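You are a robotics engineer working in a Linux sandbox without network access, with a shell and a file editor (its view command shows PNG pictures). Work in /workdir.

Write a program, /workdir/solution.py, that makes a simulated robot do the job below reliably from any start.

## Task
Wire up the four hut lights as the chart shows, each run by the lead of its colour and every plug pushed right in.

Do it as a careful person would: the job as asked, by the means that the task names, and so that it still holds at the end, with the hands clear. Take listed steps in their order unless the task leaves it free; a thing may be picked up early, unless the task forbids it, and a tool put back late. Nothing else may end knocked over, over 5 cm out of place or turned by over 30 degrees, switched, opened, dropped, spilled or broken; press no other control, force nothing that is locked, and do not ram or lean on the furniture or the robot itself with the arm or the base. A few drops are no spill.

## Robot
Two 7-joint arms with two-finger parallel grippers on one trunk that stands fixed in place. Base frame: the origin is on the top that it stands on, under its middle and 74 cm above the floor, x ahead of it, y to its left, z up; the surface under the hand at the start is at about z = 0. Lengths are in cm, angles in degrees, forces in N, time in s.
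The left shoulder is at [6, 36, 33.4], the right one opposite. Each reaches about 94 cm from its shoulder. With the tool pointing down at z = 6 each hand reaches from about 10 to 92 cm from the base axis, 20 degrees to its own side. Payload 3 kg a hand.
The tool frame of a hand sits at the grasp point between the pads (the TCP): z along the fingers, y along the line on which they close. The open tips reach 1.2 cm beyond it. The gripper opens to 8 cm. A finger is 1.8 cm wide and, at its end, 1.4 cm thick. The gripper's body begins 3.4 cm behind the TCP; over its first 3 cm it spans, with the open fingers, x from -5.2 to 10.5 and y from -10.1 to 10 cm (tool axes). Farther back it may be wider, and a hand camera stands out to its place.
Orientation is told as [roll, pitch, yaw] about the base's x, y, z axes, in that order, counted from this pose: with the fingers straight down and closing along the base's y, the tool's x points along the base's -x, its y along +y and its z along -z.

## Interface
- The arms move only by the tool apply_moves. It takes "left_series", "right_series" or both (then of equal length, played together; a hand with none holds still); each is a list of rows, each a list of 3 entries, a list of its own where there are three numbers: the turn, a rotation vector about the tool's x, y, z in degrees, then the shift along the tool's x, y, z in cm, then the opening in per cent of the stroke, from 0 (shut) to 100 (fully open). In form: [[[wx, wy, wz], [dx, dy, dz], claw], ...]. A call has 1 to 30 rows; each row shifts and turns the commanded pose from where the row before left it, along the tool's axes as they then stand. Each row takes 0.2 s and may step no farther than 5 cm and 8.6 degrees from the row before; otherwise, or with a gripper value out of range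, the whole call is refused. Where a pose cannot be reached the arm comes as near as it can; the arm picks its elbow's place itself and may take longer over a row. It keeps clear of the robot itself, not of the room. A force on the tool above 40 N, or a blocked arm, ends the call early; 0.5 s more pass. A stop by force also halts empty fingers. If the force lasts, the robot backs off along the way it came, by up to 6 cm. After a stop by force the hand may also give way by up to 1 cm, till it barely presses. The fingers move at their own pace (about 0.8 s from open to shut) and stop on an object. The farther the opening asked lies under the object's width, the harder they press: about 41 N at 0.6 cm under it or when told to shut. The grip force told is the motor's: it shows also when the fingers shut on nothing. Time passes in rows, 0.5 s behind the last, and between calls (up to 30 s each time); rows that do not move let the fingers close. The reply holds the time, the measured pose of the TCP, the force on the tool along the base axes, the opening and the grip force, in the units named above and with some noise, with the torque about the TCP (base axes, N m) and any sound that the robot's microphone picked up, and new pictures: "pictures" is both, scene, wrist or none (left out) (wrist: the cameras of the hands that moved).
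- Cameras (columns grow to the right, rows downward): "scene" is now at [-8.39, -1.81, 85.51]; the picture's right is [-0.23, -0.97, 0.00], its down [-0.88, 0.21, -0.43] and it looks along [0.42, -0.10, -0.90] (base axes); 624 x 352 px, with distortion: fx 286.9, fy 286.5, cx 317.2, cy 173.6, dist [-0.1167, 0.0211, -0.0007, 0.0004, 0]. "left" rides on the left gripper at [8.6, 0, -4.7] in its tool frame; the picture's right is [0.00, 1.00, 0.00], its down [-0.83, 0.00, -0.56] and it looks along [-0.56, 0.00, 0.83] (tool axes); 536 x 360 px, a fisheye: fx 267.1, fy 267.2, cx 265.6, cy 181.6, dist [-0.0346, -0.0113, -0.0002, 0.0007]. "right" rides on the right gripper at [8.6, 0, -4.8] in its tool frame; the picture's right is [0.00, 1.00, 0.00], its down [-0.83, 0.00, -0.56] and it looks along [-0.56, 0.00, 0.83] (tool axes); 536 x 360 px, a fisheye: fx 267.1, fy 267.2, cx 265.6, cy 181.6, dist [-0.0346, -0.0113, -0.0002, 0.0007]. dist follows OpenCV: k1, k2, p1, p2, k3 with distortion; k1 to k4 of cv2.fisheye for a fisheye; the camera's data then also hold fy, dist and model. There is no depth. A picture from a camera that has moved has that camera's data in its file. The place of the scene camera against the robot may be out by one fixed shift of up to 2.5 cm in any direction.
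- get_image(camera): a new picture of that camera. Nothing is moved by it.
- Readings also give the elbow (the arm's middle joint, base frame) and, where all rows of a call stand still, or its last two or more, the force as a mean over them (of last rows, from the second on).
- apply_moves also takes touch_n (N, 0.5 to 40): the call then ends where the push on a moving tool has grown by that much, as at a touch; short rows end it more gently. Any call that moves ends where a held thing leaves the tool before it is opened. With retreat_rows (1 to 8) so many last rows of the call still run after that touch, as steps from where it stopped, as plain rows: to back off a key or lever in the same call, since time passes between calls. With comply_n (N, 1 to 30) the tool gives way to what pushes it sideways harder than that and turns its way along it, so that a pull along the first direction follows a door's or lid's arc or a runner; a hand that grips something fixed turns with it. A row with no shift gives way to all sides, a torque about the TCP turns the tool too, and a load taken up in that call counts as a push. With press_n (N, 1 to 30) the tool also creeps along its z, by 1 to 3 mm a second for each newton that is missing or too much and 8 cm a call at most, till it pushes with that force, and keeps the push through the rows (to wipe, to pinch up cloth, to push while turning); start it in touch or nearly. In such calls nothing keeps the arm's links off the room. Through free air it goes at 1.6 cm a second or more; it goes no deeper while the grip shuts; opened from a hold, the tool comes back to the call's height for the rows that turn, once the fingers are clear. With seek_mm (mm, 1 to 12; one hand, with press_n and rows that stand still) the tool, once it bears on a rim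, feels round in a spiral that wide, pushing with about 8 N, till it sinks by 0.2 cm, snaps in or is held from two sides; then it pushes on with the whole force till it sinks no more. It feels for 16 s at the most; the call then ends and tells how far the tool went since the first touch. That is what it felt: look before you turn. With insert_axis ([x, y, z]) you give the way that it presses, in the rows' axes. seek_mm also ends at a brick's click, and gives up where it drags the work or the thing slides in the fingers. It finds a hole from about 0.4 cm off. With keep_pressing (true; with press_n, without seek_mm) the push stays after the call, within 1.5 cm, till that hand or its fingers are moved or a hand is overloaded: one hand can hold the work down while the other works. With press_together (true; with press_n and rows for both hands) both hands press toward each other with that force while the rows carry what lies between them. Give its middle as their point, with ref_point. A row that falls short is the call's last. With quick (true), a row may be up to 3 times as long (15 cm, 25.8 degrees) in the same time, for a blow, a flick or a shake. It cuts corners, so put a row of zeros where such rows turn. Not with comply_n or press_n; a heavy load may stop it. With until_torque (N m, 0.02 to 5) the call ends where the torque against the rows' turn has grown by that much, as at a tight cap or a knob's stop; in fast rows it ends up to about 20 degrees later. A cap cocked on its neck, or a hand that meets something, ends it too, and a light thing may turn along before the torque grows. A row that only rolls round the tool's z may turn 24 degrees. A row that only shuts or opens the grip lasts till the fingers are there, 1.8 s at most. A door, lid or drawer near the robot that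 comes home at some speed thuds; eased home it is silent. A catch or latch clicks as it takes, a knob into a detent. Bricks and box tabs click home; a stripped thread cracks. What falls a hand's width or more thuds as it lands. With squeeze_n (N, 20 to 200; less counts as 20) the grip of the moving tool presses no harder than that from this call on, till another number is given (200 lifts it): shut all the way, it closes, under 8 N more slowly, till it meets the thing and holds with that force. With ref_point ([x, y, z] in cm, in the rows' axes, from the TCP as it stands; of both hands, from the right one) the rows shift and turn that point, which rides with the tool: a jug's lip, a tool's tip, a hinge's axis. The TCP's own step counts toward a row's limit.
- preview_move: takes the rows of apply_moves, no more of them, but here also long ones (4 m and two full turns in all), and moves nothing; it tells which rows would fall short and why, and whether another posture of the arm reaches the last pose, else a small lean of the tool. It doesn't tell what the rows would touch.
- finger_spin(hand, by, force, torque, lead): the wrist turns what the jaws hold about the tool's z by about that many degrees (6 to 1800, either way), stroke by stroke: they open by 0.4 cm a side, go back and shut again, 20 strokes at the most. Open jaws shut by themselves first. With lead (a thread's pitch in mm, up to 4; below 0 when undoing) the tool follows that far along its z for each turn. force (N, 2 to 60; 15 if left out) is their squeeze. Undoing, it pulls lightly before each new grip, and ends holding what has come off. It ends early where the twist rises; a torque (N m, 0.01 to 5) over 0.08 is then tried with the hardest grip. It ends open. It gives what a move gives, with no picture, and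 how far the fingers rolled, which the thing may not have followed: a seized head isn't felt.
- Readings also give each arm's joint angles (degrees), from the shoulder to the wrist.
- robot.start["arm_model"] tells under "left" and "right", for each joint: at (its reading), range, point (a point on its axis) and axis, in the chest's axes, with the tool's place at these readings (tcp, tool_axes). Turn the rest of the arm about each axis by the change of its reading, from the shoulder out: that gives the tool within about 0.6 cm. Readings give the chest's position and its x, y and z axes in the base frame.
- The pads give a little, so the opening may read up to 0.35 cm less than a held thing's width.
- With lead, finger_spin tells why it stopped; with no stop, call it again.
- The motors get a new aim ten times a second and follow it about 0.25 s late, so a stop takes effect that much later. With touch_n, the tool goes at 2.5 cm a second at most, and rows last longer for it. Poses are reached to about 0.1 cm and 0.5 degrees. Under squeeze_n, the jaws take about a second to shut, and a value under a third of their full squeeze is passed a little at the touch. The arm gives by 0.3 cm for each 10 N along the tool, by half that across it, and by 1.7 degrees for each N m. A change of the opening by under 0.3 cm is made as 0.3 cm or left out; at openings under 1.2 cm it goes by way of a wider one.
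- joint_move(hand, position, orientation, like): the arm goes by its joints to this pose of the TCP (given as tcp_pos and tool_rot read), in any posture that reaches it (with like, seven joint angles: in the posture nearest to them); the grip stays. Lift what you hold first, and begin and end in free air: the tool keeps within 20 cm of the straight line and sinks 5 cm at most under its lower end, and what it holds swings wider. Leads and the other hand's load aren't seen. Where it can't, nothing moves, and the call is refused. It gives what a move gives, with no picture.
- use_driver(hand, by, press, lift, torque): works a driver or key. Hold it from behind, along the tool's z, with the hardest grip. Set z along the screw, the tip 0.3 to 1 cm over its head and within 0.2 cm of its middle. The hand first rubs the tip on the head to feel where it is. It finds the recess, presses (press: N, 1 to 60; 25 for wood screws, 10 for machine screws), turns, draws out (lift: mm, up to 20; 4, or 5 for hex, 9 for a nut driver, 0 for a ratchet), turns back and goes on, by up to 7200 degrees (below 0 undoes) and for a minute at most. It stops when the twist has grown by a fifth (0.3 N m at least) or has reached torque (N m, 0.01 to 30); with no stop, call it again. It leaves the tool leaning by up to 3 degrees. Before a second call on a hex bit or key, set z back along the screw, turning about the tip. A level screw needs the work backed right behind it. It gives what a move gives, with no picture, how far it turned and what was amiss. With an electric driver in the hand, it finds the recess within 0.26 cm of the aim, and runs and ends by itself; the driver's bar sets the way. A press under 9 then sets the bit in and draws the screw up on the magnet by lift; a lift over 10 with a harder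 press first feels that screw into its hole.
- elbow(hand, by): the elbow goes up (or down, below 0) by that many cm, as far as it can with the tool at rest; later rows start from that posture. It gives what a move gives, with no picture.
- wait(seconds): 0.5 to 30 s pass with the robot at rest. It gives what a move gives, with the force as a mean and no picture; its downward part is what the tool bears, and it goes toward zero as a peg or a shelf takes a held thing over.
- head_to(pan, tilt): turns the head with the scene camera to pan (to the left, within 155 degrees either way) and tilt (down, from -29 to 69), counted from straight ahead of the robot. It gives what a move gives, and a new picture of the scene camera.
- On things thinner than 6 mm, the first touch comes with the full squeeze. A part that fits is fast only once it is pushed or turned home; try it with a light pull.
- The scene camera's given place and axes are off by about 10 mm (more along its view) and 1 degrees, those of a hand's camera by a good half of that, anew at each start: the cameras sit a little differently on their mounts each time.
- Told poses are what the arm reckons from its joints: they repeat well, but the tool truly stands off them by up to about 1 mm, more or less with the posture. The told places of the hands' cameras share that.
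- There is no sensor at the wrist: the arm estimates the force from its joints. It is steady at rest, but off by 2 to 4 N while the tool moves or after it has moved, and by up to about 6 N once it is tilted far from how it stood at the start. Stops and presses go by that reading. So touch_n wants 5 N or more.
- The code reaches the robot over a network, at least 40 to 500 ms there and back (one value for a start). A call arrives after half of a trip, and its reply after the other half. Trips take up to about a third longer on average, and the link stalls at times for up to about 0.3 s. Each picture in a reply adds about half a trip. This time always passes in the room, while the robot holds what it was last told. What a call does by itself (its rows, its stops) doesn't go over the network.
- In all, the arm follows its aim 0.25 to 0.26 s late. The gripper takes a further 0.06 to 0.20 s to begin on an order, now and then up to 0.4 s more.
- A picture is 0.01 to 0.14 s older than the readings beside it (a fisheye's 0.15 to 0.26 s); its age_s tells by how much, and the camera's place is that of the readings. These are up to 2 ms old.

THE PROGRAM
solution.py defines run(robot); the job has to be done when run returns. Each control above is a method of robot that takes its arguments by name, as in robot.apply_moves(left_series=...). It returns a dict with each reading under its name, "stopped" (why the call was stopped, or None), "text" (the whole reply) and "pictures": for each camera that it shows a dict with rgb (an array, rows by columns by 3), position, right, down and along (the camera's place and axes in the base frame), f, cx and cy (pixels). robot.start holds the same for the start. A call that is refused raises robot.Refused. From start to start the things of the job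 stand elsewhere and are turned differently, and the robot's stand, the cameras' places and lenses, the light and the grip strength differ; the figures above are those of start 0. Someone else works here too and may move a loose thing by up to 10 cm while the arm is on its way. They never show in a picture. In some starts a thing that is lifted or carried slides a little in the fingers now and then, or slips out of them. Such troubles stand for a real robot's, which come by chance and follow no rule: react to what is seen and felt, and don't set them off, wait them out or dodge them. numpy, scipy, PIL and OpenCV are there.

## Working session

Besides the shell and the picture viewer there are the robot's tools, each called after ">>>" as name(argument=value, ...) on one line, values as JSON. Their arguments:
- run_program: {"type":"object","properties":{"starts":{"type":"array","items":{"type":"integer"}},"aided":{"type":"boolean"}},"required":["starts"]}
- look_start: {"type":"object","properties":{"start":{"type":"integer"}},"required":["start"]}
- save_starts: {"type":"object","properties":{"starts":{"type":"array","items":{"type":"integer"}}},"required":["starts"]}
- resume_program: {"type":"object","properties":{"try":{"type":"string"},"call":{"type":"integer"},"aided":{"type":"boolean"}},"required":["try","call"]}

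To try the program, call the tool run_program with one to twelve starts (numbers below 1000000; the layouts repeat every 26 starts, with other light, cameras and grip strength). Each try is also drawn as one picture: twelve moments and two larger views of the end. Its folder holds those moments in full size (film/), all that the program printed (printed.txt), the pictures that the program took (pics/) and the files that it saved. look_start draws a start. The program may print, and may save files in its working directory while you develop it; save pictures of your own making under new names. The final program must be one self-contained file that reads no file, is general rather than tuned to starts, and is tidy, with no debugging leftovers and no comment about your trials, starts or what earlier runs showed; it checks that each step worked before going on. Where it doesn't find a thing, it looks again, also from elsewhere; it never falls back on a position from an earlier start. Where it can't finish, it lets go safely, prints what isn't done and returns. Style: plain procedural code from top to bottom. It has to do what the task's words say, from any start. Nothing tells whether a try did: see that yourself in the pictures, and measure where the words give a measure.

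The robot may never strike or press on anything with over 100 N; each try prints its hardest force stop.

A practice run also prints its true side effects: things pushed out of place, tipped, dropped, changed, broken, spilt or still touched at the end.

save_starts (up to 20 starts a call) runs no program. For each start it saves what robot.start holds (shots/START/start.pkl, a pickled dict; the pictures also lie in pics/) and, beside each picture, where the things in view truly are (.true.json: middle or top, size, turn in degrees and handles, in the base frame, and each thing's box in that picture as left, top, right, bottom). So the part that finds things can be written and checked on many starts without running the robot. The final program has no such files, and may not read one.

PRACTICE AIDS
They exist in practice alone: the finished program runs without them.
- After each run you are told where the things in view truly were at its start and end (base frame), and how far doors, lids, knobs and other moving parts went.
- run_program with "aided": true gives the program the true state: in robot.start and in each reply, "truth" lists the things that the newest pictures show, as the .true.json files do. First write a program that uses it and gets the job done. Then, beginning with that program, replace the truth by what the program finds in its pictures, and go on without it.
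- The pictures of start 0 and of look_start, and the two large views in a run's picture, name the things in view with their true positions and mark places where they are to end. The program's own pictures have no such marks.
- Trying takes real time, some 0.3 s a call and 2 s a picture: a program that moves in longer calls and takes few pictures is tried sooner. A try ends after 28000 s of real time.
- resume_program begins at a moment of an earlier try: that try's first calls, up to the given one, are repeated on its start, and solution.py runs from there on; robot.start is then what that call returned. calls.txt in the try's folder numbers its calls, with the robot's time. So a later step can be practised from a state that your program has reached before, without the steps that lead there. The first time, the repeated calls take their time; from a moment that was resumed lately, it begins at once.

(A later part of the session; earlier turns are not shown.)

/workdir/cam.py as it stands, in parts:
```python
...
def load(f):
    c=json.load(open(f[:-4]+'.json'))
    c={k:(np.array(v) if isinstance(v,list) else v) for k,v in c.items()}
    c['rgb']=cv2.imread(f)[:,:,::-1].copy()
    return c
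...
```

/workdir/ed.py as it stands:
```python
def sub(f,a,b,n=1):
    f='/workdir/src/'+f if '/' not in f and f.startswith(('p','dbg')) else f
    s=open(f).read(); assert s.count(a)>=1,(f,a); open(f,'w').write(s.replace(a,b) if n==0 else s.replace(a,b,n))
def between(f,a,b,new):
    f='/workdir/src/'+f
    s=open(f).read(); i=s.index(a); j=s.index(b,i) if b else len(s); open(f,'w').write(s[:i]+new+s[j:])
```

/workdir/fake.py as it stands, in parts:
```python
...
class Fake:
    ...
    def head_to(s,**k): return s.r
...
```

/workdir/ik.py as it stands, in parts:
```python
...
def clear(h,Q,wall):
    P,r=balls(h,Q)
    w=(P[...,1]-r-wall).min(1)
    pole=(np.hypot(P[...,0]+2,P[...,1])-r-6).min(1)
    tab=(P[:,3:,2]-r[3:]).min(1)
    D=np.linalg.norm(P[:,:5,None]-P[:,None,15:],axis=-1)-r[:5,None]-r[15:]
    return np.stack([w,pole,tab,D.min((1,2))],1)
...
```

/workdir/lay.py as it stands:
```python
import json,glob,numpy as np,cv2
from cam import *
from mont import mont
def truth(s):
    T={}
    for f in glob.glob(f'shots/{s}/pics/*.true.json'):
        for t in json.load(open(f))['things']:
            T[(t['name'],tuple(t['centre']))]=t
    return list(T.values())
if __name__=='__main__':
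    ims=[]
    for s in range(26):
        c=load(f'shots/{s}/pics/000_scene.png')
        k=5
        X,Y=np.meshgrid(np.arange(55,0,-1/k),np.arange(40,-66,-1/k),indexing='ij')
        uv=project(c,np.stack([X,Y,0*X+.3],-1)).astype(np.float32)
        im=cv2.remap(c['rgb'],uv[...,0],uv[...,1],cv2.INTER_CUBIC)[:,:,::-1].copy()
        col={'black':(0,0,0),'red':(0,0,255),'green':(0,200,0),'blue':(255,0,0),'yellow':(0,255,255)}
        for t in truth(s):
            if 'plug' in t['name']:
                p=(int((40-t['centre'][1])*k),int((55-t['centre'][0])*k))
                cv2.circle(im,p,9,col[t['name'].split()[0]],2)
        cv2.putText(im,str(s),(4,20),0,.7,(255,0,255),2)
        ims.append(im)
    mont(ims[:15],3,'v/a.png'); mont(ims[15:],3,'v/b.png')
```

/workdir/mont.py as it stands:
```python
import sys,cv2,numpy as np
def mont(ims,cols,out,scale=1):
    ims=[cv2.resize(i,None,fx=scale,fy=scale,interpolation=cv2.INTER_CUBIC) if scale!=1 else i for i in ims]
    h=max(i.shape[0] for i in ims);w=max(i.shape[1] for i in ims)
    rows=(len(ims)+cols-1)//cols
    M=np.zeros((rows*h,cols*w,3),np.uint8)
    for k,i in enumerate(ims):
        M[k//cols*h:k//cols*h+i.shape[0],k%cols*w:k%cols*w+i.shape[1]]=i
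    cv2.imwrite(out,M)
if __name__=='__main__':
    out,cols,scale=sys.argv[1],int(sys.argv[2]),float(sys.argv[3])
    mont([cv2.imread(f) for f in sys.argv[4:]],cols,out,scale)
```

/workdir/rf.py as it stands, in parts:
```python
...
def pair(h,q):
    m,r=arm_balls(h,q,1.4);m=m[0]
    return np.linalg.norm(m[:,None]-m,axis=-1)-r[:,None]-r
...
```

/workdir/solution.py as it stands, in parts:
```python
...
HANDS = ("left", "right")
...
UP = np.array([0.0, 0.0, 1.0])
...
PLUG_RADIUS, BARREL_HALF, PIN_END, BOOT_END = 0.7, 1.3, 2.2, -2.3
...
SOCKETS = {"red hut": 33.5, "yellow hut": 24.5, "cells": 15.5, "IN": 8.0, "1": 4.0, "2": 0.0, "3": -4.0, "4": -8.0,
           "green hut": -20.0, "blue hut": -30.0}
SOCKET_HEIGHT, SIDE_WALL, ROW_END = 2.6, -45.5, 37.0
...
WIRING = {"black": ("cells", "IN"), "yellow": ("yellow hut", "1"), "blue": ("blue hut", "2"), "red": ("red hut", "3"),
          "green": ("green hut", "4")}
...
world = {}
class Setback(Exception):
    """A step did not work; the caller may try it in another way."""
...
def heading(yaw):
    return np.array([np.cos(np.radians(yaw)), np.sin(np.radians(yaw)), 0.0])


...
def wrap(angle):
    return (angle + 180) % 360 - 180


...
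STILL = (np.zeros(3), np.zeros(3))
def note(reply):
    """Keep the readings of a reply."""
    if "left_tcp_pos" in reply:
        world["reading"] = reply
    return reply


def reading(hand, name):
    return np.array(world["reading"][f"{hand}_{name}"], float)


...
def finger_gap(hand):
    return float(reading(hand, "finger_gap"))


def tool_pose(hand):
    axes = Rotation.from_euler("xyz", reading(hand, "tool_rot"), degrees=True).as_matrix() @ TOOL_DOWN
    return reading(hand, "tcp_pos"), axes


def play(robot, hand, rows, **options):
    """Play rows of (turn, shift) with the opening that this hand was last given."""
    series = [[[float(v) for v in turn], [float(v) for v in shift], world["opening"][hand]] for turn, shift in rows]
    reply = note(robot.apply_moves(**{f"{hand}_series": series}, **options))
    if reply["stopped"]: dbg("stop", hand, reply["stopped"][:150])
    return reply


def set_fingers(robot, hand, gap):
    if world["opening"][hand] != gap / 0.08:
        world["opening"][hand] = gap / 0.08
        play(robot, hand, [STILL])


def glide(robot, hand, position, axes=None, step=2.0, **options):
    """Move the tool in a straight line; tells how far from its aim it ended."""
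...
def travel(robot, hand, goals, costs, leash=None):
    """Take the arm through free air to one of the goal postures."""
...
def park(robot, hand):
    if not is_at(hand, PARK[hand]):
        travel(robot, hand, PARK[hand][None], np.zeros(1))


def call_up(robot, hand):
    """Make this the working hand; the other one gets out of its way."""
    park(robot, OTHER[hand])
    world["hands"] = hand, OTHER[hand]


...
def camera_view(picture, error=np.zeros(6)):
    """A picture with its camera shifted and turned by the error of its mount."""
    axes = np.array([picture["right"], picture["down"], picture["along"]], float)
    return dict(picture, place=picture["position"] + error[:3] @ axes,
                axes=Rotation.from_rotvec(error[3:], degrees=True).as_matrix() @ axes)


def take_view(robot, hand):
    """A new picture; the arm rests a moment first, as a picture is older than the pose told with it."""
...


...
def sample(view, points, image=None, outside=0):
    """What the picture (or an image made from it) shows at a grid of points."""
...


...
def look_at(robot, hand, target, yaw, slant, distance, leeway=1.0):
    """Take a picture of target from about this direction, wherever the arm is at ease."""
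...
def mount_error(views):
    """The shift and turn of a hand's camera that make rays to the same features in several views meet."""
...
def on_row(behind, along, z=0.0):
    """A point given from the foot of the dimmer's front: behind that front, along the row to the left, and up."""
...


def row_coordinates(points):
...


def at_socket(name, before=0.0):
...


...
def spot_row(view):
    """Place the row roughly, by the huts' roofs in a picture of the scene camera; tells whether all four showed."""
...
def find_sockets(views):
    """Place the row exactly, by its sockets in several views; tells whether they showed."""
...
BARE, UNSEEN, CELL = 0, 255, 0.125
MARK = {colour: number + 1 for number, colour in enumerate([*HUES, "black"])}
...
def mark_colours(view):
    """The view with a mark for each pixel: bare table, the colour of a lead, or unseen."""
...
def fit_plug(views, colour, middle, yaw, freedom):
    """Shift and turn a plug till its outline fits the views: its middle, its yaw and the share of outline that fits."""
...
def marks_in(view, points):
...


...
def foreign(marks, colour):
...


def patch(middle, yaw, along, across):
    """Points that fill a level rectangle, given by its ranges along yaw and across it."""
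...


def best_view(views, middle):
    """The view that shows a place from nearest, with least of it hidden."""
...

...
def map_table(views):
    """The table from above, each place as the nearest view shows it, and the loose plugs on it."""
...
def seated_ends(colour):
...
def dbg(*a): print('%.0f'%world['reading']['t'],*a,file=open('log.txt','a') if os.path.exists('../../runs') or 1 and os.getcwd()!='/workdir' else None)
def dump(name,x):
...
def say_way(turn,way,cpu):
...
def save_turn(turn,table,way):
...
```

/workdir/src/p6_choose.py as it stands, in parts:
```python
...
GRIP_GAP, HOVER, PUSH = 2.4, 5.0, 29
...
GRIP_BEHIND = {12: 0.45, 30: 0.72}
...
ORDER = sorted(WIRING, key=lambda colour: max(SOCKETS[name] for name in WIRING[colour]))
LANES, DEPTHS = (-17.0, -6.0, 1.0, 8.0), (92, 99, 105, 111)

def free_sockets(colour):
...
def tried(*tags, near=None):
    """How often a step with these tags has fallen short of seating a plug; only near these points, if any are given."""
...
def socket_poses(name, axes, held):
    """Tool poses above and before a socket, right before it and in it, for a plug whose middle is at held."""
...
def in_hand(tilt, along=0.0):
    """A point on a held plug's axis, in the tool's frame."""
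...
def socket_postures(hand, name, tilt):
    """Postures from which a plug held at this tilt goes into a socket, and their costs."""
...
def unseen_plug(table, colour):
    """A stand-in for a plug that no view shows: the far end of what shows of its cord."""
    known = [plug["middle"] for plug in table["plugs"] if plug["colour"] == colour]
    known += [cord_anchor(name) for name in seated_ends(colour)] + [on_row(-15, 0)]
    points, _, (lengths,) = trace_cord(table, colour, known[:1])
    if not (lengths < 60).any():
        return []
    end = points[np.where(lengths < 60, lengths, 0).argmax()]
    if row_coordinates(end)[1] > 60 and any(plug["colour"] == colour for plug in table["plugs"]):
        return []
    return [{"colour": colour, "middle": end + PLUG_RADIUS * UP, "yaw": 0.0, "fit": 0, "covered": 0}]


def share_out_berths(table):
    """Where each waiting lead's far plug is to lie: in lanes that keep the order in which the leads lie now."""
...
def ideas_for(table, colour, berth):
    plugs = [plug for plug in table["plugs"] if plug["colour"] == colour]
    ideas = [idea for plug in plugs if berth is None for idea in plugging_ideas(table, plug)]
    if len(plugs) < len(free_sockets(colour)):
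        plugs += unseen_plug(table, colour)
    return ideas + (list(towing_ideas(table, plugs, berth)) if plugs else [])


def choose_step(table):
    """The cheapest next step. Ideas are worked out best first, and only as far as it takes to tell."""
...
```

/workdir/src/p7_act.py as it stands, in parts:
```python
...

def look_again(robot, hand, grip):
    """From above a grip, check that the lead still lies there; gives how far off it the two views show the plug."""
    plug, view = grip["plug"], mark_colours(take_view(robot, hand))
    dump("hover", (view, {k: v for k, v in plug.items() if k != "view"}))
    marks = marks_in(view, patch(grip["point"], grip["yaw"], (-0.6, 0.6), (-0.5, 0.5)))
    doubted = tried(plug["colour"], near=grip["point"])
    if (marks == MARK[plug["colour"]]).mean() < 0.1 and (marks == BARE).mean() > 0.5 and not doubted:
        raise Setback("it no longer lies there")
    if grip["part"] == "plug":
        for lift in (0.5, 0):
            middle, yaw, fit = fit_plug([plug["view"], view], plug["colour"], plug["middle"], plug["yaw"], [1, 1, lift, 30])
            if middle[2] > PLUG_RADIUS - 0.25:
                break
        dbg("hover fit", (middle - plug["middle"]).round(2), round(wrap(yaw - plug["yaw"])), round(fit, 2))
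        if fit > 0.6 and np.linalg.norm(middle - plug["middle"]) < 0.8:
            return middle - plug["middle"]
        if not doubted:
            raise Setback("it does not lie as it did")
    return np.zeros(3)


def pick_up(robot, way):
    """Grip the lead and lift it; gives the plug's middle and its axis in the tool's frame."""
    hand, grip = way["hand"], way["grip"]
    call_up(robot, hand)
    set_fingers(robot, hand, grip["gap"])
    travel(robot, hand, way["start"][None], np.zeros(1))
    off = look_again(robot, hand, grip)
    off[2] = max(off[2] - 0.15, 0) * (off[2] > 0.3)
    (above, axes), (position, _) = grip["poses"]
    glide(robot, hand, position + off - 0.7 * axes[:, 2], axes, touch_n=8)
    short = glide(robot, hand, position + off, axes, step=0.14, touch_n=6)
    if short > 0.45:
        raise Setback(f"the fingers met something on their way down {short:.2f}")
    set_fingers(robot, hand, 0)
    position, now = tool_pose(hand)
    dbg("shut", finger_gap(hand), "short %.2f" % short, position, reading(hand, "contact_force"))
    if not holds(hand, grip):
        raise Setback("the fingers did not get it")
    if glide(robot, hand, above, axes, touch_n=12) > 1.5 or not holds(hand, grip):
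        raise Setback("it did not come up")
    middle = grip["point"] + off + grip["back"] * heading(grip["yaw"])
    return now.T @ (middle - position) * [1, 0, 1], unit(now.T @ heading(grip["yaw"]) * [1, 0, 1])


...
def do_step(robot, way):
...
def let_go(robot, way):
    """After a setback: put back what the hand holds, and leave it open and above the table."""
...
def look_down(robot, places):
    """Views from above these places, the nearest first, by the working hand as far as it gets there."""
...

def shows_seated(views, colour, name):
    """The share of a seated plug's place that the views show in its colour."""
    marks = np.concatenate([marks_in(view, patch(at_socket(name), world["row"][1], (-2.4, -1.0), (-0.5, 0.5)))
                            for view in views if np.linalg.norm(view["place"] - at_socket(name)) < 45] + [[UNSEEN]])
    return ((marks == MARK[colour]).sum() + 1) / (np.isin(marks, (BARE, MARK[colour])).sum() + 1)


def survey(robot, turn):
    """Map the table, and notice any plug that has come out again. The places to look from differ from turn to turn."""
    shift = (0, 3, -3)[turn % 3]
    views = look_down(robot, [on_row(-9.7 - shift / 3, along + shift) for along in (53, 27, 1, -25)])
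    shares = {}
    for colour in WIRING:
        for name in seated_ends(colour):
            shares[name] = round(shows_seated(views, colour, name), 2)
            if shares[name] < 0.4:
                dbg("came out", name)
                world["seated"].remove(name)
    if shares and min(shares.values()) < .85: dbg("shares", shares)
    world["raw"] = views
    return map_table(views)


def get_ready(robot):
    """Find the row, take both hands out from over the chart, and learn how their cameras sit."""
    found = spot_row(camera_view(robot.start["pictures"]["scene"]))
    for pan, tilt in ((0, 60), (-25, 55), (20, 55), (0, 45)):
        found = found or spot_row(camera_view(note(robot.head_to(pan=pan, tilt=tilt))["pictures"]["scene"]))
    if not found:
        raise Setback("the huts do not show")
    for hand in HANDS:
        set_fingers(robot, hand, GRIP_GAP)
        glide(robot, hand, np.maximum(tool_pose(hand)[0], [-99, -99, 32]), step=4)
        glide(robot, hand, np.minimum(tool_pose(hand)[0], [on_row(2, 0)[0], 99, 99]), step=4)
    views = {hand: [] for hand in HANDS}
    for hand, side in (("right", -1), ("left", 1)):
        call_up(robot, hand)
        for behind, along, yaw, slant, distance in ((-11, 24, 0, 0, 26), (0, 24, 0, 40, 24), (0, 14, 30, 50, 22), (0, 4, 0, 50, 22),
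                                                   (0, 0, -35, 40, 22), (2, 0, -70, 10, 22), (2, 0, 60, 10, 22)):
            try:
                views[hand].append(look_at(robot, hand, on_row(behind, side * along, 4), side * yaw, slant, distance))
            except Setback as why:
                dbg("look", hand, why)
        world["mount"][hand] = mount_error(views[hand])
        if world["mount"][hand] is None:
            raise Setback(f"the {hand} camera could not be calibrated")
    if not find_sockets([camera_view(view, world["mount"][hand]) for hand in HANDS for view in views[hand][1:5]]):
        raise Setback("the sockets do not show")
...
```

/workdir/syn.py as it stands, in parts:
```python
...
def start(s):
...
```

View /workdir/v/a.png

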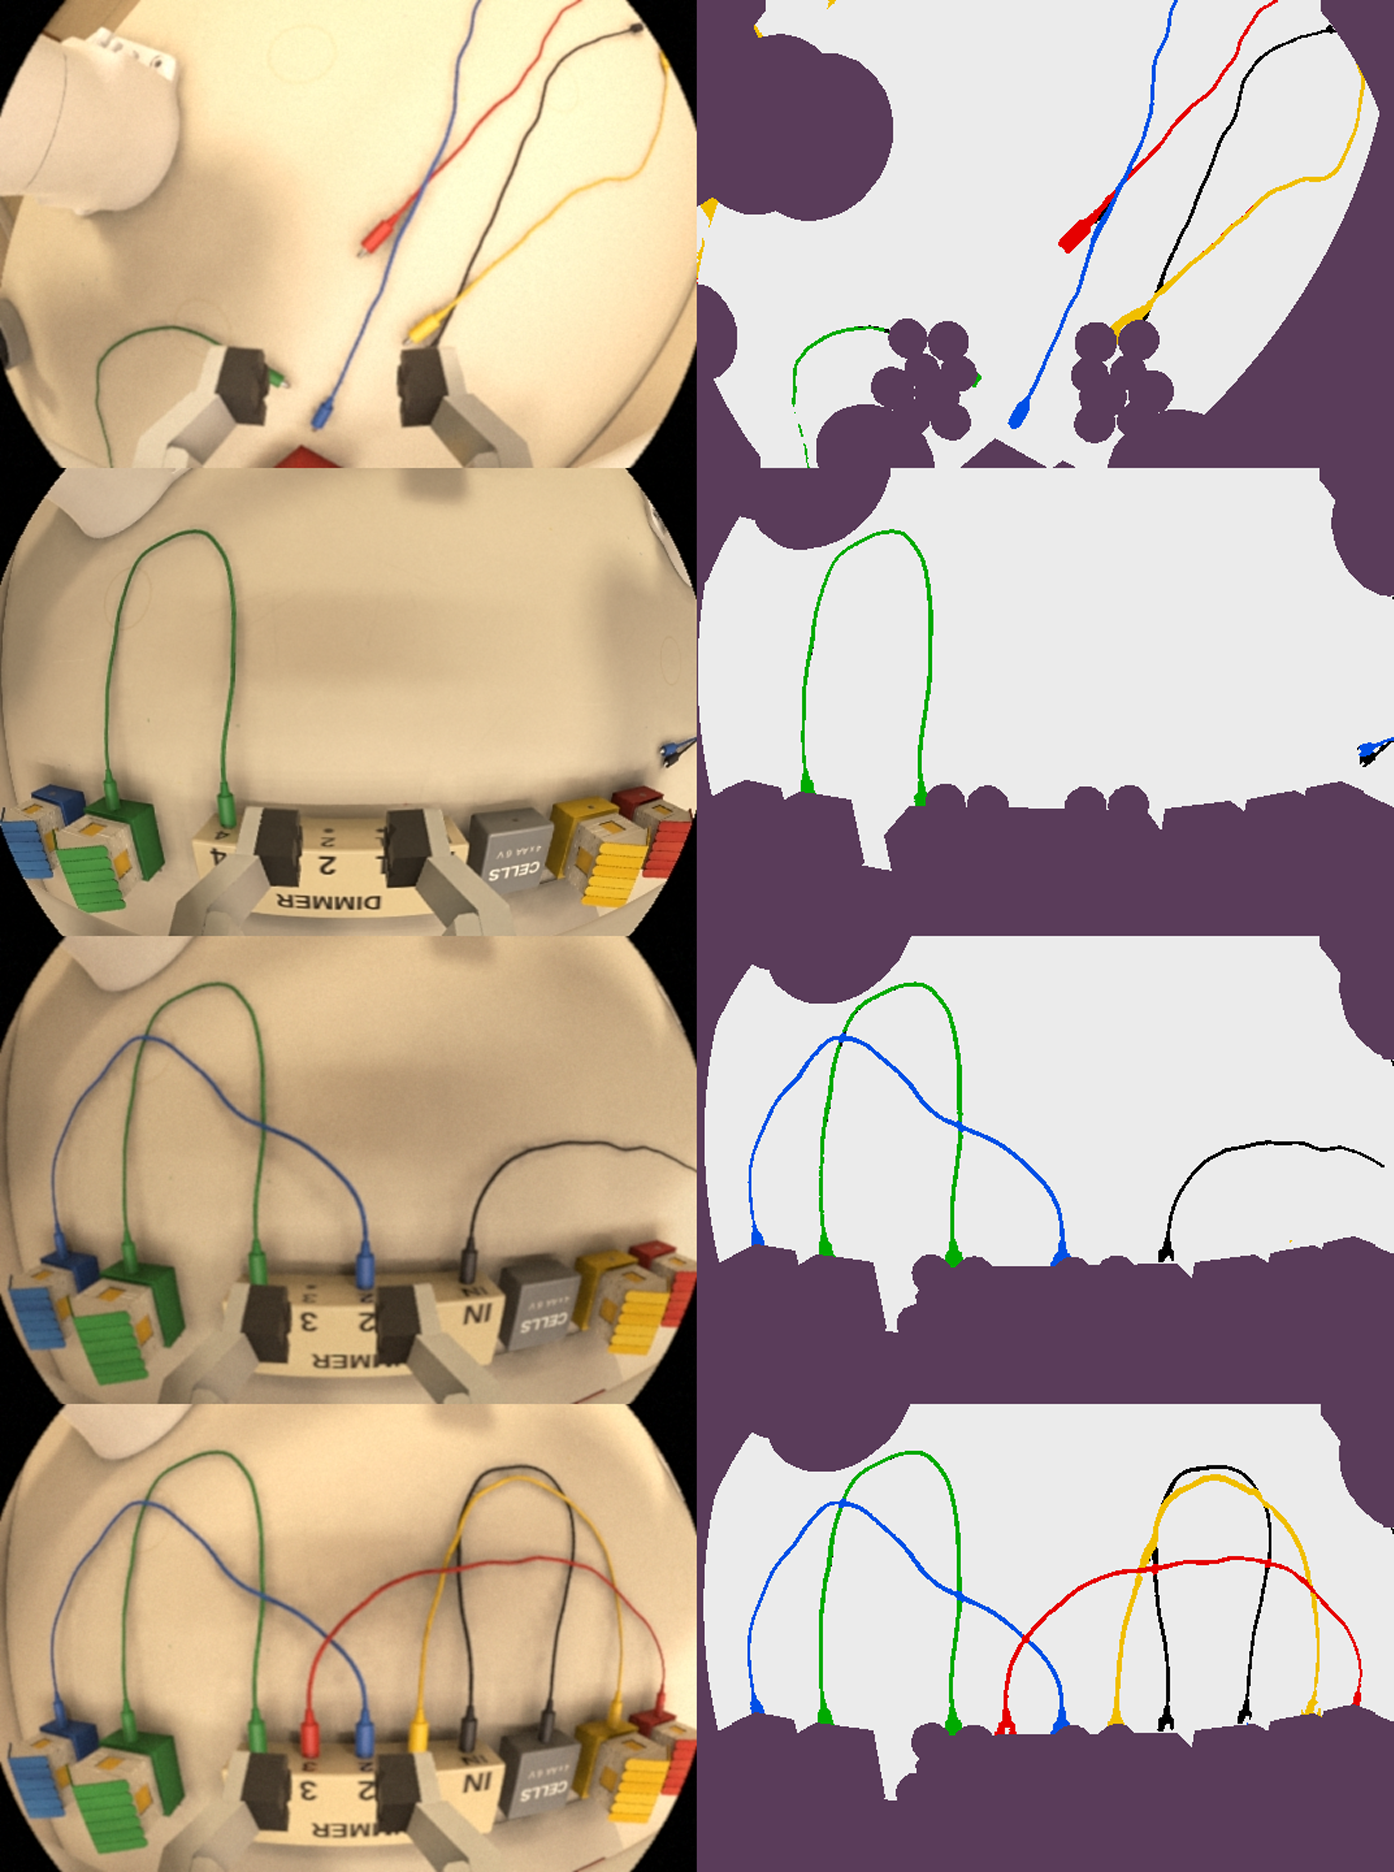

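```bash
cd /workdir && cat > sd.py <<'E'
import pickle,sys,glob
exec(open('/workdir/solution.py').read())
def strip(view,name):
    g=on_row(-np.arange(0,6,.05)[:,None,None],SOCKETS[name]+np.arange(-1.5,1.5,.05)[:,None],SOCKET_HEIGHT)
    return sample(view,g),g
rows=[]
for d in sys.argv[1:]:
    f=sorted(glob.glob(d+'/turn*.pkl'))[-1]
    D=pickle.load(open(f,'rb'));world.update(D['world']);V=[mark_colours(v) for v in D['views']]
    ims=[];out=[]
    for name in SOCKETS:
        c=[c for c in WIRING if name in WIRING[c]][0]
        p=at_socket(name,2.8);v=best_view(V,p)
        im,g=strip(v,name);m=marks_in(v,g.reshape(-1,3)).reshape(g.shape[:2])
        im=im[...,::-1].copy();im[54,::2]=255;ims.append(im)
        e=im.copy();e[m==MARK[c]]=(255,0,255);e[m==255]//=3;ims.append(e)
        mid,yaw,fit=fit_plug([v],c,at_socket(name,1.4),world['row'][1],[1,.3,0,0])
        out.append('%.2f/%.1f'%(-row_coordinates(mid)[0]-1.4,fit))
    print(d,*out);rows.append(np.hstack(ims))
cv2.imwrite('v/a.png',cv2.resize(np.vstack(rows),None,fx=1.5,fy=1.5))
E
python sd.py runs/017* runs/016* runs/015_start11 runs/015_start2
```

```text
runs/017_start29 -0.19/0.9 -0.14/0.9 -0.28/0.7 -0.17/0.8 -0.71/0.0 -0.17/0.6 -0.21/0.8 -0.15/0.6 -0.14/0.9 -0.15/0.9
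runs/017_start32 -0.18/0.8 -0.20/0.8 -0.36/0.7 -1.50/0.0 -0.23/0.6 -0.28/0.6 -0.28/0.6 -0.30/0.8 -0.21/0.8 -0.25/0.5
runs/016_start0 -0.97/0.4 -0.33/0.5 -0.36/0.8 -0.38/0.0 -0.59/0.0 -0.25/0.6 -1.11/0.0 -0.15/0.6 -0.14/0.9 -1.28/0.0
runs/015_start11 -0.00/0.0 -0.03/0.9 -0.25/0.8 -0.57/0.6 -0.46/0.5 -0.16/0.4 -0.08/0.9 -0.24/0.8 -0.14/0.9 -0.09/0.9
runs/015_start2 0.03/0.8 -0.05/0.9 -0.17/0.8 -0.09/0.9 0.01/0.6 -0.42/0.5 -0.00/1.0 -0.14/0.9 -0.10/0.9 0.09/0.9
```

View /workdir/v/a.png

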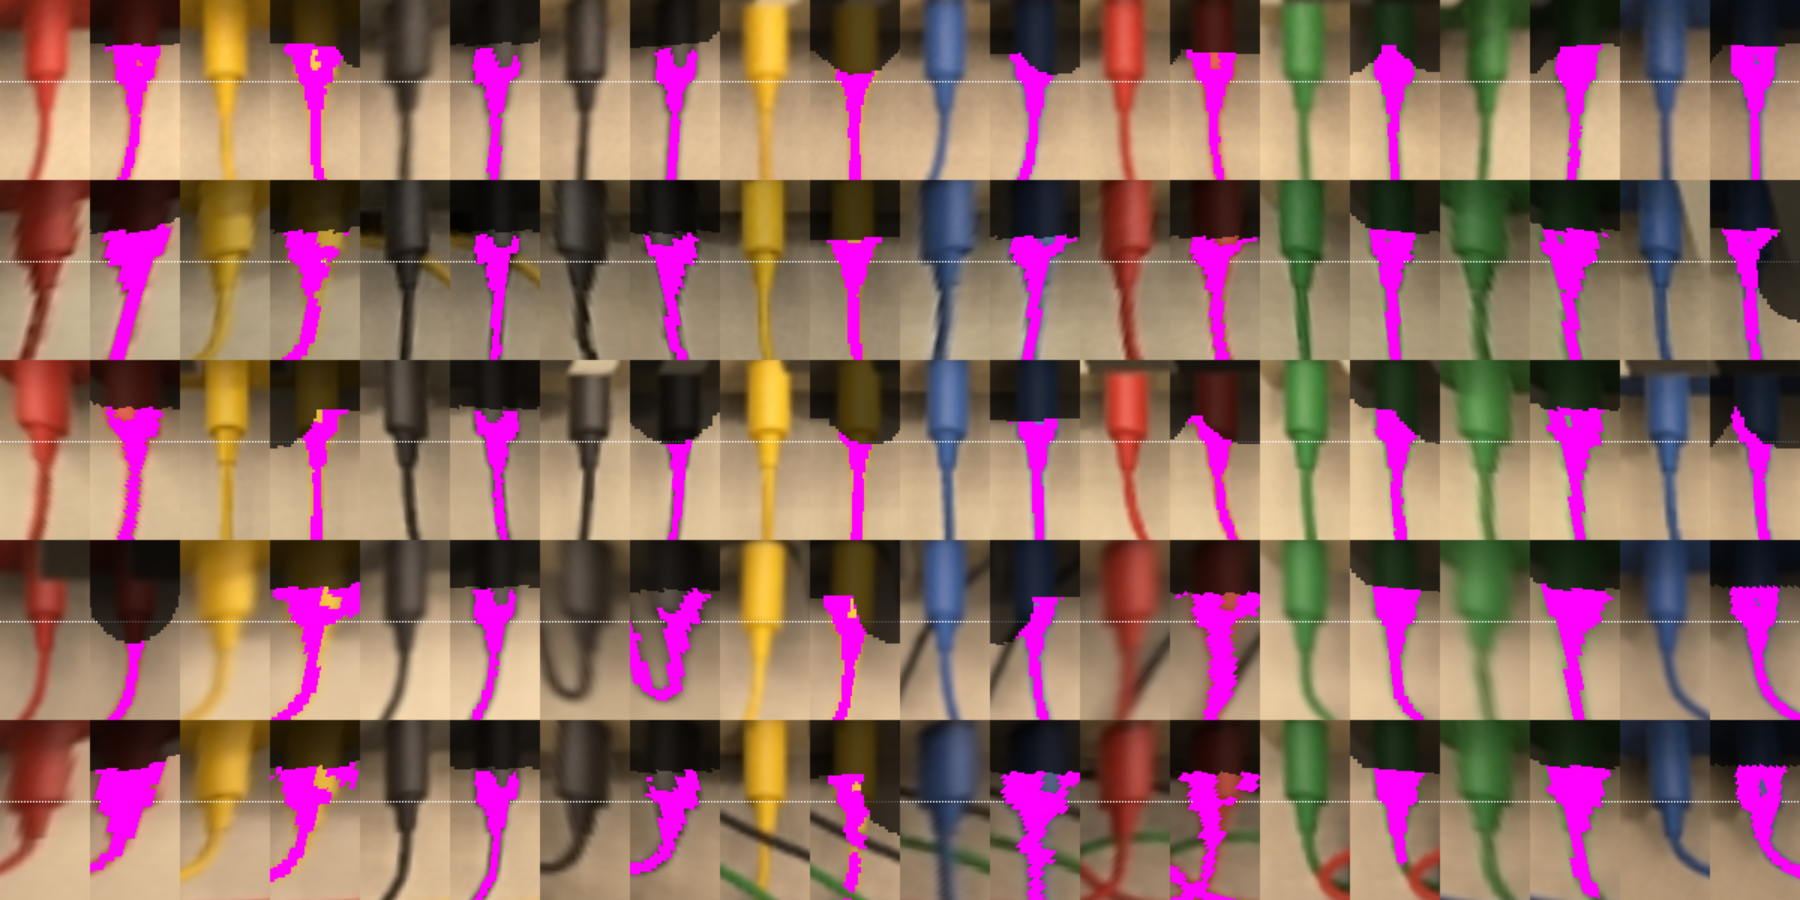

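```bash
cd /workdir && grep -h "came out" runs/01[3-7]*/log.txt runs/01[3-7]*/printed.txt 2>/dev/null | head; grep -l "came out" runs/*/log.txt runs/*/printed.txt; cat > sd2.py <<'E'
import pickle,sys,glob
exec(open('/workdir/solution.py').read())
def looks(views,c,name):
    sh=[]
    for v in views:
        m=marks_in(v,patch(at_socket(name),world['row'][1],(-3.3,-2.1),(-.25,.25)))
        if np.linalg.norm(v['place']-at_socket(name))<40 and np.isin(m,(BARE,MARK[c])).mean()>.5: sh.append((m==BARE).mean())
    v=best_view(views,at_socket(name,2.8))
    mid,yaw,fit=fit_plug([v],c,at_socket(name,1.4),world['row'][1],[1,.3,0,0])
    return sh,-row_coordinates(mid)[0]-1.4,fit
for d in sys.argv[1:]:
    n=0;S=[];Dp=[]
    for f in sorted(glob.glob(d+'/turn*.pkl')):
        D=pickle.load(open(f,'rb'));world.update(D['world']);V=D['views']
        for c in WIRING:
            for name in seated_ends(c):
                sh,dep,fit=looks(V,c,name);n+=1
                S.append(max(sh,default=-1));Dp.append(dep if fit>.5 else np.nan)
                if S[-1]>.5 or Dp[-1]>.2: print('  ',f[-10:],name,np.round(sh,2),round(dep,2),round(fit,2))
    S=np.array(S);print(d,n,'unseen',(S<0).sum(),'bare pct',np.percentile(S,[50,90,99]).round(2),'depth',np.nanpercentile(Dp,[1,50,90,99]).round(2),'nofit',np.isnan(Dp).sum())
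E
python sd2.py runs/017* runs/016* runs/015* 2>&1 | cut -c1-140 | head -90
```

```text
1304 came out yellow hut
1340 came out 1
1488 came out cells
332 came out yellow hut
559 came out cells
874 came out red hut
995 came out yellow hut
1225 came out yellow hut
1608 came out IN
1113 came out 3
runs/013_start0/printed.txt
runs/013_start6/printed.txt
runs/015_start0/printed.txt
runs/015_start2/printed.txt
runs/015_start6/printed.txt
runs/017_start29 78 unseen 5 bare pct [0.06 0.12 0.16] depth [-0.7  -0.17 -0.12 -0.06] nofit 6
runs/017_start32 75 unseen 2 bare pct [0.06 0.18 0.22] depth [-0.33 -0.18 -0.09 -0.03] nofit 10
runs/016_start0 98 unseen 1 bare pct [0.09 0.12 0.19] depth [-0.37 -0.13  0.06  0.17] nofit 20
   turn31.pkl cells [0.59 0.16] -0.19 0.81
runs/015_start0 209 unseen 5 bare pct [0.12 0.25 0.38] depth [-0.6  -0.11  0.02  0.1 ] nofit 51
runs/015_start11 67 unseen 4 bare pct [0.09 0.19 0.38] depth [-0.58 -0.22 -0.08  0.09] nofit 16
runs/015_start2 126 unseen 12 bare pct [0.09 0.28 0.34] depth [-0.31 -0.13  0.04  0.1 ] nofit 27
   turn34.pkl 1 [0.09 0.53] -0.07 0.7
runs/015_start6 302 unseen 25 bare pct [0.12 0.28 0.47] depth [-0.55 -0.16 -0.01  0.12] nofit 94
```

```bash
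cd /workdir && grep -hE "no route (left|right)|follow (off|stopped)" runs/01[5-7]*/log.txt runs/015*/printed.txt | cut -c1-200 | head -20; grep -hE "^[0-9]+ (mount|row)" runs/01[5-7]*/log.txt runs/015*/printed.txt | cut -c1-200; grep -h "refused" runs/017*/log.txt | cut -c1-200; grep -n "Refused\|refused" runs/017_start32/calls.txt | head -3; head -5 runs/017_start32/calls.txt | cut -c1-300
```

```text
896 follow off right [ 41.4  -2.6  -0.3 143.9  20.5  62.2  27.7] 0
25 mount [ 0.02  0.07  0.65  0.31 -0.36  0.85] 847 0.17
52 mount [-0.49  0.12 -0.3  -0.02 -0.3   0.03] 576 0.19
52 row [ 39.49 -13.45   0.  ] 0.3 [0.26 0.5  0.3  0.5  0.5  0.5  0.5  0.5  0.1  0.12] [0.02 0.02 0.04 0.02 0.01 0.01 0.03 0.02 0.05 0.06]
25 mount [ 0.45  0.3   0.38 -0.17 -0.2  -0.27] 701 0.21
49 mount [ 0.16  0.36  0.18 -0.03 -0.11  0.31] 467 0.21
49 row [ 39.52 -13.39   0.  ] 0.06 [0.37 0.5  0.5  0.5  0.5  0.5  0.5  0.5  0.14 0.08] [0.02 0.02 0.03 0.01 0.01 0.01 0.01 0.02 0.09 0.09]
26 mount [ 0.08  0.07 -1.2   0.08  0.18  0.27] 588 0.16
51 mount [ 0.14 -0.32 -0.    0.22 -0.52 -0.23] 426 0.19
51 row [ 39.38 -13.33   0.  ] 0.1 [0.37 0.5  0.33 0.5  0.5  0.5  0.5  0.5  0.14 0.14] [0.02 0.02 0.01 0.   0.03 0.04 0.02 0.02 0.16 0.14]
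26 mount [-0.03  0.02  0.68  0.35 -0.41  0.8 ] 817 0.2
53 mount [-0.5   0.22 -0.23 -0.11 -0.03 -0.16] 578 0.17
53 row [ 39.56 -13.56   0.  ] 0.1 [0.26 0.5  0.29 0.5  0.5  0.5  0.5  0.5  0.09 0.12] [0.02 0.02 0.05 0.03 0.01 0.02 0.02 0.02 0.04 0.05]
30 mount [ 0.38  0.35  0.1   0.3  -0.14  0.59] 828 0.15
64 mount [ 0.68  0.03 -0.5   0.49 -0.05  0.2 ] 532 0.17
64 row [ 39.48 -13.47   0.  ] 0.07 [0.27 0.5  0.38 0.5  0.5  0.5  0.5  0.5  0.12 0.11] [0.02 0.01 0.02 0.   0.02 0.   0.02 0.02 0.07 0.08]
32 mount [ 0.71 -0.27  0.23  0.22 -0.42  0.06] 968 0.17
62 mount [ 0.46  0.24 -0.77  0.18 -0.18  0.03] 581 0.18
62 row [ 39.52 -13.45   0.  ] 0.16 [0.34 0.5  0.45 0.5  0.5  0.5  0.5  0.5  0.19 0.11] [0.02 0.02 0.01 0.   0.   0.01 0.02 0.01 0.02 0.08]
31 mount [-0.02 -0.09 -1.24  0.52 -0.26 -0.13] 771 0.18
58 mount [ 0.39  0.31 -0.69  0.66  0.1   0.14] 508 0.21
58 row [ 39.42 -13.54   0.  ] 0.11 [0.24 0.5  0.23 0.5  0.5  0.5  0.5  0.5  0.11 0.11] [0.04 0.01 0.02 0.02 0.03 0.03 0.   0.02 0.07 0.06]
325 refused left [  48.    1.   -5.  172.  110.    2. -125.] [  54.  -11.  -27.  171.  110.  -25. -153.] [ 7.4  5.3  8.8 18.8  2.4 37.6  0.3]
328 refused left [  53.  -11.  -27.  170.  110.  -24. -154.] [  -0.  -12.  -31.  172.   77.   20. -177.] [12.9  8.9 11.2 18.9  2.5 43.   0.4]
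906 refused right [ 18. -33.  16. 102.   4.  66.  22.] [  0. -60.   0. 110.   0.  60.   0.] [ 3.5 72.6  6.6 16.6 26.7 28.7 15. ]
197 refused left [ -33.    8.  -19.  158. -106.    4. -201.] [ -33.   17.  -34.  128. -138.  -17. -185.] [23.8  5.4 15.3 19.5  5.1 50.3  2.6]
625 refused left [ 86. -15. -26. 169.  74.   7. -42.] [ 87.  23. -14. 147.  80. -12. -17.] [ 5.   5.4  8.   7.   6.7 13.   1.6]
1088 refused right [ 37. -28.   7. 128.  13.  56.  38.] [  7. -74.   2. 150.   1.  61.  -3.] [ 2.3 49.3  3.  18.3 16.8 23.2  9. ]
1090 refused right [ 21. -51.   5. 139.   8.  58.  17.] [  7. -74.   2. 150.   1.  61.  -3.] [ 3.9 54.6  3.2 18.9 16.8 35.5  9. ]
1 1.2 s apply_moves
2 2.0 s apply_moves
3 3.0 s apply_moves
4 4.4 s apply_moves
5 5.2 s apply_moves
```

```bash
cd /workdir && python - <<'E'
from lay import truth
import numpy as np
for s in range(26):
    for t in truth(s):
        if 'chart' in t['name']: print(s,{k:v for k,v in t.items() if k not in('name',)});break
E
```

```text
0 {'centre': [60.2, -7.2, 13.3], 'size': [42.0, 19.3, 26.5], 'yaw': -85.0, 'tilt': 0, 'foot_top_z': [0.0, 26.5], 'box': [23, 22, 464, 223]}
1 {'centre': [60.1, -9.2, 13.3], 'size': [42.0, 19.3, 26.5], 'yaw': -84.0, 'tilt': 0, 'foot_top_z': [0.0, 26.5], 'box': [-10, 14, 450, 267]}
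2 {'centre': [59.6, -21.2, 13.3], 'size': [42.0, 19.3, 26.5], 'yaw': -90.0, 'tilt': 0, 'foot_top_z': [0.0, 26.5], 'box': [-16, 35, 263, 275]}
3 {'centre': [59.1, -5.9, 13.3], 'size': [42.0, 19.3, 26.5], 'yaw': -88.0, 'tilt': 0, 'foot_top_z': [0.0, 26.5], 'box': [52, 68, 473, 272]}
4 {'centre': [58.6, -20.3, 13.3], 'size': [42.0, 19.3, 26.5], 'yaw': -91.0, 'tilt': 0, 'foot_top_z': [0.0, 26.5], 'box': [-8, 83, 290, 347]}
5 {'centre': [59.9, -19.0, 13.3], 'size': [42.0, 19.3, 26.5], 'yaw': -92.0, 'tilt': 0, 'foot_top_z': [0.0, 26.5], 'box': [-12, 55, 366, 353]}
6 {'centre': [61.1, -11.7, 13.3], 'size': [42.0, 19.3, 26.5], 'yaw': -92.0, 'tilt': 0, 'foot_top_z': [0.0, 26.5], 'box': [-14, 20, 418, 285]}
7 {'centre': [61.0, -11.6, 13.3], 'size': [42.0, 19.3, 26.5], 'yaw': -86.0, 'tilt': 0, 'foot_top_z': [0.0, 26.5], 'box': [-5, 14, 385, 266]}
8 {'centre': [60.8, -12.0, 13.3], 'size': [42.0, 19.3, 26.5], 'yaw': -88.0, 'tilt': 0, 'foot_top_z': [0.0, 26.5], 'box': [6, 26, 344, 247]}
9 {'centre': [54.2, -6.9, 13.3], 'size': [42.0, 19.3, 26.5], 'yaw': -87.0, 'tilt': 0, 'foot_top_z': [0.0, 26.5], 'box': [-16, -22, 436, 259]}
10 {'centre': [62.6, -23.6, 13.3], 'size': [42.0, 19.3, 26.5], 'yaw': -88.0, 'tilt': 0, 'foot_top_z': [0.0, 26.5], 'box': [11, 108, 251, 318]}
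11 {'centre': [58.3, -8.7, 13.3], 'size': [42.0, 19.3, 26.5], 'yaw': -92.0, 'tilt': 0, 'foot_top_z': [0.0, 26.5], 'box': [32, 79, 348, 298]}
12 {'centre': [62.4, -21.7, 13.3], 'size': [42.0, 19.3, 26.5], 'yaw': -90.0, 'tilt': 0, 'foot_top_z': [0.0, 26.5], 'box': [3, 60, 307, 297]}
13 {'centre': [58.3, -12.7, 13.3], 'size': [42.0, 19.3, 26.5], 'yaw': -93.0, 'tilt': 0, 'foot_top_z': [0.0, 26.5], 'box': [11, 84, 364, 337]}
14 {'centre': [62.2, -15.7, 13.3], 'size': [42.0, 19.3, 26.5], 'yaw': -90.0, 'tilt': 0, 'foot_top_z': [0.0, 26.5], 'box': [-1, 33, 378, 252]}
15 {'centre': [62.1, -13.9, 13.3], 'size': [42.0, 19.3, 26.5], 'yaw': -92.0, 'tilt': 0, 'foot_top_z': [0.0, 26.5], 'box': [5, 85, 322, 328]}
16 {'centre': [62.0, -19.2, 13.3], 'size': [42.0, 19.3, 26.5], 'yaw': -87.0, 'tilt': 0, 'foot_top_z': [0.0, 26.5], 'box': [-7, 30, 283, 268]}
17 {'centre': [60.4, -7.2, 13.3], 'size': [42.0, 19.3, 26.5], 'yaw': -87.0, 'tilt': 0, 'foot_top_z': [0.0, 26.5], 'box': [64, 65, 446, 266]}
18 {'centre': [60.9, -20.2, 13.3], 'size': [42.0, 19.3, 26.5], 'yaw': -96.0, 'tilt': 0, 'foot_top_z': [0.0, 26.5], 'box': [-10, 27, 359, 325]}
19 {'centre': [60.7, -11.1, 13.3], 'size': [42.0, 19.3, 26.5], 'yaw': -97.0, 'tilt': 0, 'foot_top_z': [0.0, 26.5], 'box': [-12, 47, 266, 356]}
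20 {'centre': [62.8, -7.4, 13.3], 'size': [42.0, 19.3, 26.5], 'yaw': -91.0, 'tilt': 0, 'foot_top_z': [0.0, 26.5], 'box': [40, 94, 453, 317]}
21 {'centre': [60.5, -10.1, 13.3], 'size': [42.0, 19.3, 26.5], 'yaw': -89.0, 'tilt': 0, 'foot_top_z': [0.0, 26.5], 'box': [69, 85, 422, 278]}
22 {'centre': [62.2, -3.7, 13.3], 'size': [42.0, 19.3, 26.5], 'yaw': -91.0, 'tilt': 0, 'foot_top_z': [0.0, 26.5], 'box': [57, 55, 451, 239]}
23 {'centre': [60.2, -5.7, 13.3], 'size': [42.0, 19.3, 26.5], 'yaw': -86.0, 'tilt': 0, 'foot_top_z': [0.0, 26.5], 'box': [63, 84, 465, 307]}
24 {'centre': [60.6, -22.9, 13.3], 'size': [42.0, 19.3, 26.5], 'yaw': -86.0, 'tilt': 0, 'foot_top_z': [0.0, 26.5], 'box': [-17, -32, 254, 253]}
25 {'centre': [55.2, -3.4, 13.3], 'size': [42.0, 19.3, 26.5], 'yaw': -88.0, 'tilt': 0, 'foot_top_z': [0.0, 26.5], 'box': [-3, 43, 478, 275]}
```

```bash
cd /workdir && python - <<'E'
from ed import *
sub('p6_choose.py','(92, 99, 105, 111)','(97, 103, 109, 115)')
sub('p6_choose.py','''    if row_coordinates(end)[1] > 60 and any(plug["colour"] == colour for plug in table["plugs"]):
        return []
''','')
sub('p6_choose.py','''    if len(plugs) < len(free_sockets(colour)):
''','''    if len(plugs) < len(free_sockets(colour)) and all(row_coordinates(plug["middle"])[1] < ROW_END for plug in plugs):
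''')
between('p7_act.py','def look_again','def pick_up','''def look_again(robot, hand, grip):
    """From above a grip, check that the lead still lies there; gives how far off it the two views show the plug."""
    plug, view = grip["plug"], mark_colours(take_view(robot, hand))
    dump("hover", (view, {k: v for k, v in plug.items() if k != "view"}))
    marks = marks_in(view, patch(grip["point"], grip["yaw"], (-0.6, 0.6), (-0.5, 0.5)))
    own, doubted = (marks == MARK[plug["colour"]]).mean(), tried(plug["colour"], near=grip["point"])
    if own < 0.1 and (marks == BARE).mean() > 0.5 and not doubted:
        raise Setback("it no longer lies there")
    if grip["part"] == "plug":
        if foreign(marks, plug["colour"]).mean() > max(3 * own, 0.5):
            raise Setback("another lead lies there")
        for lift in (0.5, 0):
            middle, yaw, fit = fit_plug([plug["view"], view], plug["colour"], plug["middle"], plug["yaw"], [1, 1, lift, 30])
            if middle[2] > PLUG_RADIUS - 0.25:
                break
        dbg("hover fit", (middle - plug["middle"]).round(2), round(wrap(yaw - plug["yaw"])), round(fit, 2))
        if fit > 0.6 and np.linalg.norm(middle - plug["middle"]) < 0.8:
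            return middle - plug["middle"]
        if not doubted:
            raise Setback("it does not lie as it did")
    return np.zeros(3)


''')
between('p7_act.py','def shows_seated',None,'''def survey(robot, turn):
    """Views of the whole table; the places to look from differ from turn to turn."""
    shift = (0, 3, -3)[turn % 3]
    return look_down(robot, [on_row(-9.7 - shift / 3, along + shift) for along in (53, 27, 1, -25)])


def looks_seated(views, colour, name):
    """Whether the views show a plug in this socket, and no farther out than one that is pushed right in."""
    socket, yaw = at_socket(name), world["row"][1]
    for view in views:
        marks = marks_in(view, patch(socket, yaw, (-3.3, -2.1), (-0.25, 0.25)))
        if np.linalg.norm(view["place"] - socket) < 40 and (marks == BARE).mean() > 0.55:
            return False
    middle, _, fit = fit_plug([best_view(views, at_socket(name, 2.8))], colour, at_socket(name, BARREL_HALF), yaw, [1, 0.3, 0, 0])
    return fit < 0.5 or row_coordinates(middle)[0] > -BARREL_HALF - 0.35


def press_again(robot, name):
    """Feel for the plug in a socket, and press it right in; tells whether it is there."""
    tilt, hand = min(itertools.product(GRIP_BEHIND, world["hands"]),
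                     key=lambda pair: socket_postures(pair[1], name, pair[0])[1].min(initial=99))
    call_up(robot, hand)
    set_fingers(robot, hand, GRIP_GAP)
    travel(robot, hand, *socket_postures(hand, name, tilt))
    axes, inward = tool_pose(hand)[1], heading(world["row"][1])
    above, _, home = (position for position, _ in socket_poses(name, axes, in_hand(tilt)))
    glide(robot, hand, home - 0.5 * inward + 2.5 * UP, axes, touch_n=8)
    glide(robot, hand, home - 0.5 * inward, axes, step=0.5, touch_n=8)
    set_fingers(robot, hand, 0)
    there = finger_gap(hand) > 1.0
    dbg("press again", name, hand, tilt, finger_gap(hand), (tool_pose(hand)[0] - home).round(2), reading(hand, "contact_force"))
    if there:
        reply = play(robot, hand, [STILL] * 10, press_n=PUSH, insert_axis=(axes.T @ inward).tolist())
        dbg("pressed", (tool_pose(hand)[0] - home).round(2), reading(hand, "contact_force"), "snap" in reply["text"])
    set_fingers(robot, hand, GRIP_GAP)
    glide(robot, hand, above, axes)
    return there


def mind_seated(robot, views):
    """See to a plug that no longer looks pushed right in; tells whether there was one."""
    for colour in WIRING:
        for name in seated_ends(colour):
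            if tried("press", name) < 2 and not looks_seated(views, colour, name):
                world["tried"].append(({"press", name}, at_socket(name)))
                if not press_again(robot, name):
                    dbg("came out", name)
                    world["seated"].remove(name)
                return True
    return False


def find_row(robot):
    """Place the row roughly by the scene camera, turning the head if it has to."""
    found = spot_row(camera_view(robot.start["pictures"]["scene"]))
    for pan, tilt in ((0, 60), (-25, 55), (20, 55), (0, 45), (-40, 65), (35, 65)):
        found = found or spot_row(camera_view(note(robot.head_to(pan=pan, tilt=tilt))["pictures"]["scene"]))
    if not found:
        raise Setback("the huts do not show")


def look_round(robot, hand, farther):
    """Views of this hand's half of the row from many sides."""
    views, side = [], 1 if hand == "left" else -1
    call_up(robot, hand)
    for behind, along, yaw, slant in ((-11, 24, 0, 0), (0, 24, 0, 40), (0, 14, 30, 50), (0, 4, 0, 50), (0, 0, -35, 40),
                                      (-8, 0, -70, 10), (-8, 0, 60, 10)):
        try:
            views.append(look_at(robot, hand, on_row(behind, side * (along + farther), 4), side * yaw, slant, 23 + farther))
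        except Setback as why:
            dbg("look", hand, why)
    return views


def get_ready(robot):
    """Take both hands out from over the chart, learn how their cameras sit, and place the row exactly."""
    for hand in HANDS:
        set_fingers(robot, hand, GRIP_GAP)
        glide(robot, hand, np.maximum(tool_pose(hand)[0], [-99, -99, 32]), step=4)
        glide(robot, hand, np.minimum(tool_pose(hand)[0], [on_row(2, 0)[0], 99, 99]), step=4)
    views = {hand: [] for hand in HANDS}
    for farther in (0, 3, -2):
        for hand in HANDS[::-1]:
            views[hand] += look_round(robot, hand, farther)
        errors = {hand: mount_error(views[hand]) for hand in HANDS}
        dump("ready", (views, {k: v for k, v in world.items() if k != "reading"}))
        if all(error is not None for error in errors.values()):
            world["mount"] = errors
            if find_sockets([camera_view(view, errors[hand]) for hand in HANDS for view in views[hand] if view["along"][0] > 0.4]):
                return
    raise Setback("the sockets do not show well enough")


def take_step(robot, way):
    """Do a step, and remember it if it seated no plug, so that the next try is made in another way."""
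    grip = way["grip"]
    try:
        do_step(robot, way)
    except Setback as why:
        dbg("SETBACK", why)
        let_go(robot, way)
    if way["socket"] not in world["seated"]:
        tags = {grip["plug"]["colour"], grip["part"], grip["tilt"], way["hand"], way["socket"] or "tow"}
        world["tried"].append((tags, grip["point"]))


def wire_up(robot):
    """Look, take the best step, and look again, till all plugs are seen to sit in their sockets."""
    idle = 0
    for turn in range(70):
        try:
            views = world["raw"] = survey(robot, turn)
            if views and mind_seated(robot, views):
                continue
        except Setback as why:
            dbg("SETBACK", why)
            continue
        table = map_table(views)
        world.setdefault("berths", share_out_berths(table))
        t0 = time.process_time()
        way = choose_step(table)
        save_turn(turn, table, way)
        idle = 0 if way else idle + 1
        if len(world["seated"]) == len(SOCKETS) or idle > 5:
            return
        if way:
            say_way(turn, way, time.process_time() - t0)
            take_step(robot, way)


def stand_clear(robot):
    """Leave both hands open and well away from the work."""
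    for hand in world["hands"]:
        try:
            set_fingers(robot, hand, max(finger_gap(hand), GRIP_GAP))
            if "row" in world:
                park(robot, hand)
        except (Setback, robot.Refused):
            glide(robot, hand, np.maximum(tool_pose(hand)[0], [-99, -99, 18]), touch_n=10)


def run(robot):
    world.clear()
    world.update({"reading": robot.start, "opening": {hand: 100.0 for hand in HANDS}, "hands": HANDS, "seated": set(),
                  "mount": {hand: np.zeros(6) for hand in HANDS}, "tried": [], "socket postures": {},
                  "refused": {hand: np.full((1, 7), 999.0) for hand in HANDS}})
    try:
        find_row(robot)
        get_ready(robot)
        wire_up(robot)
    except (Setback, robot.Refused) as why:
        print(f"Had to stop: {why}.")
    stand_clear(robot)
    empty = [name for name in SOCKETS if name not in world["seated"]]
    print(f"Not done: no plug is in {', '.join(empty)}." if empty else "All ten plugs are pushed right in.")
''')
E
cat > ex.py <<'E'


def wire_up(robot):
    V=[]
    for along,dist in ((0,32),(8,35)):
        try: V.append(look_at(robot, "left", on_row(20, along, 13), 0, 62, dist))
        except Setback as why: dbg("chart",why)
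    dump("chart",(V,world["row"]))
    views = world["raw"] = survey(robot, 0)
    save_turn(0,map_table(views),None)
E
sh mk.sh; python -c "
exec(open('solution.py').read())"
```

```text
(no output)
```

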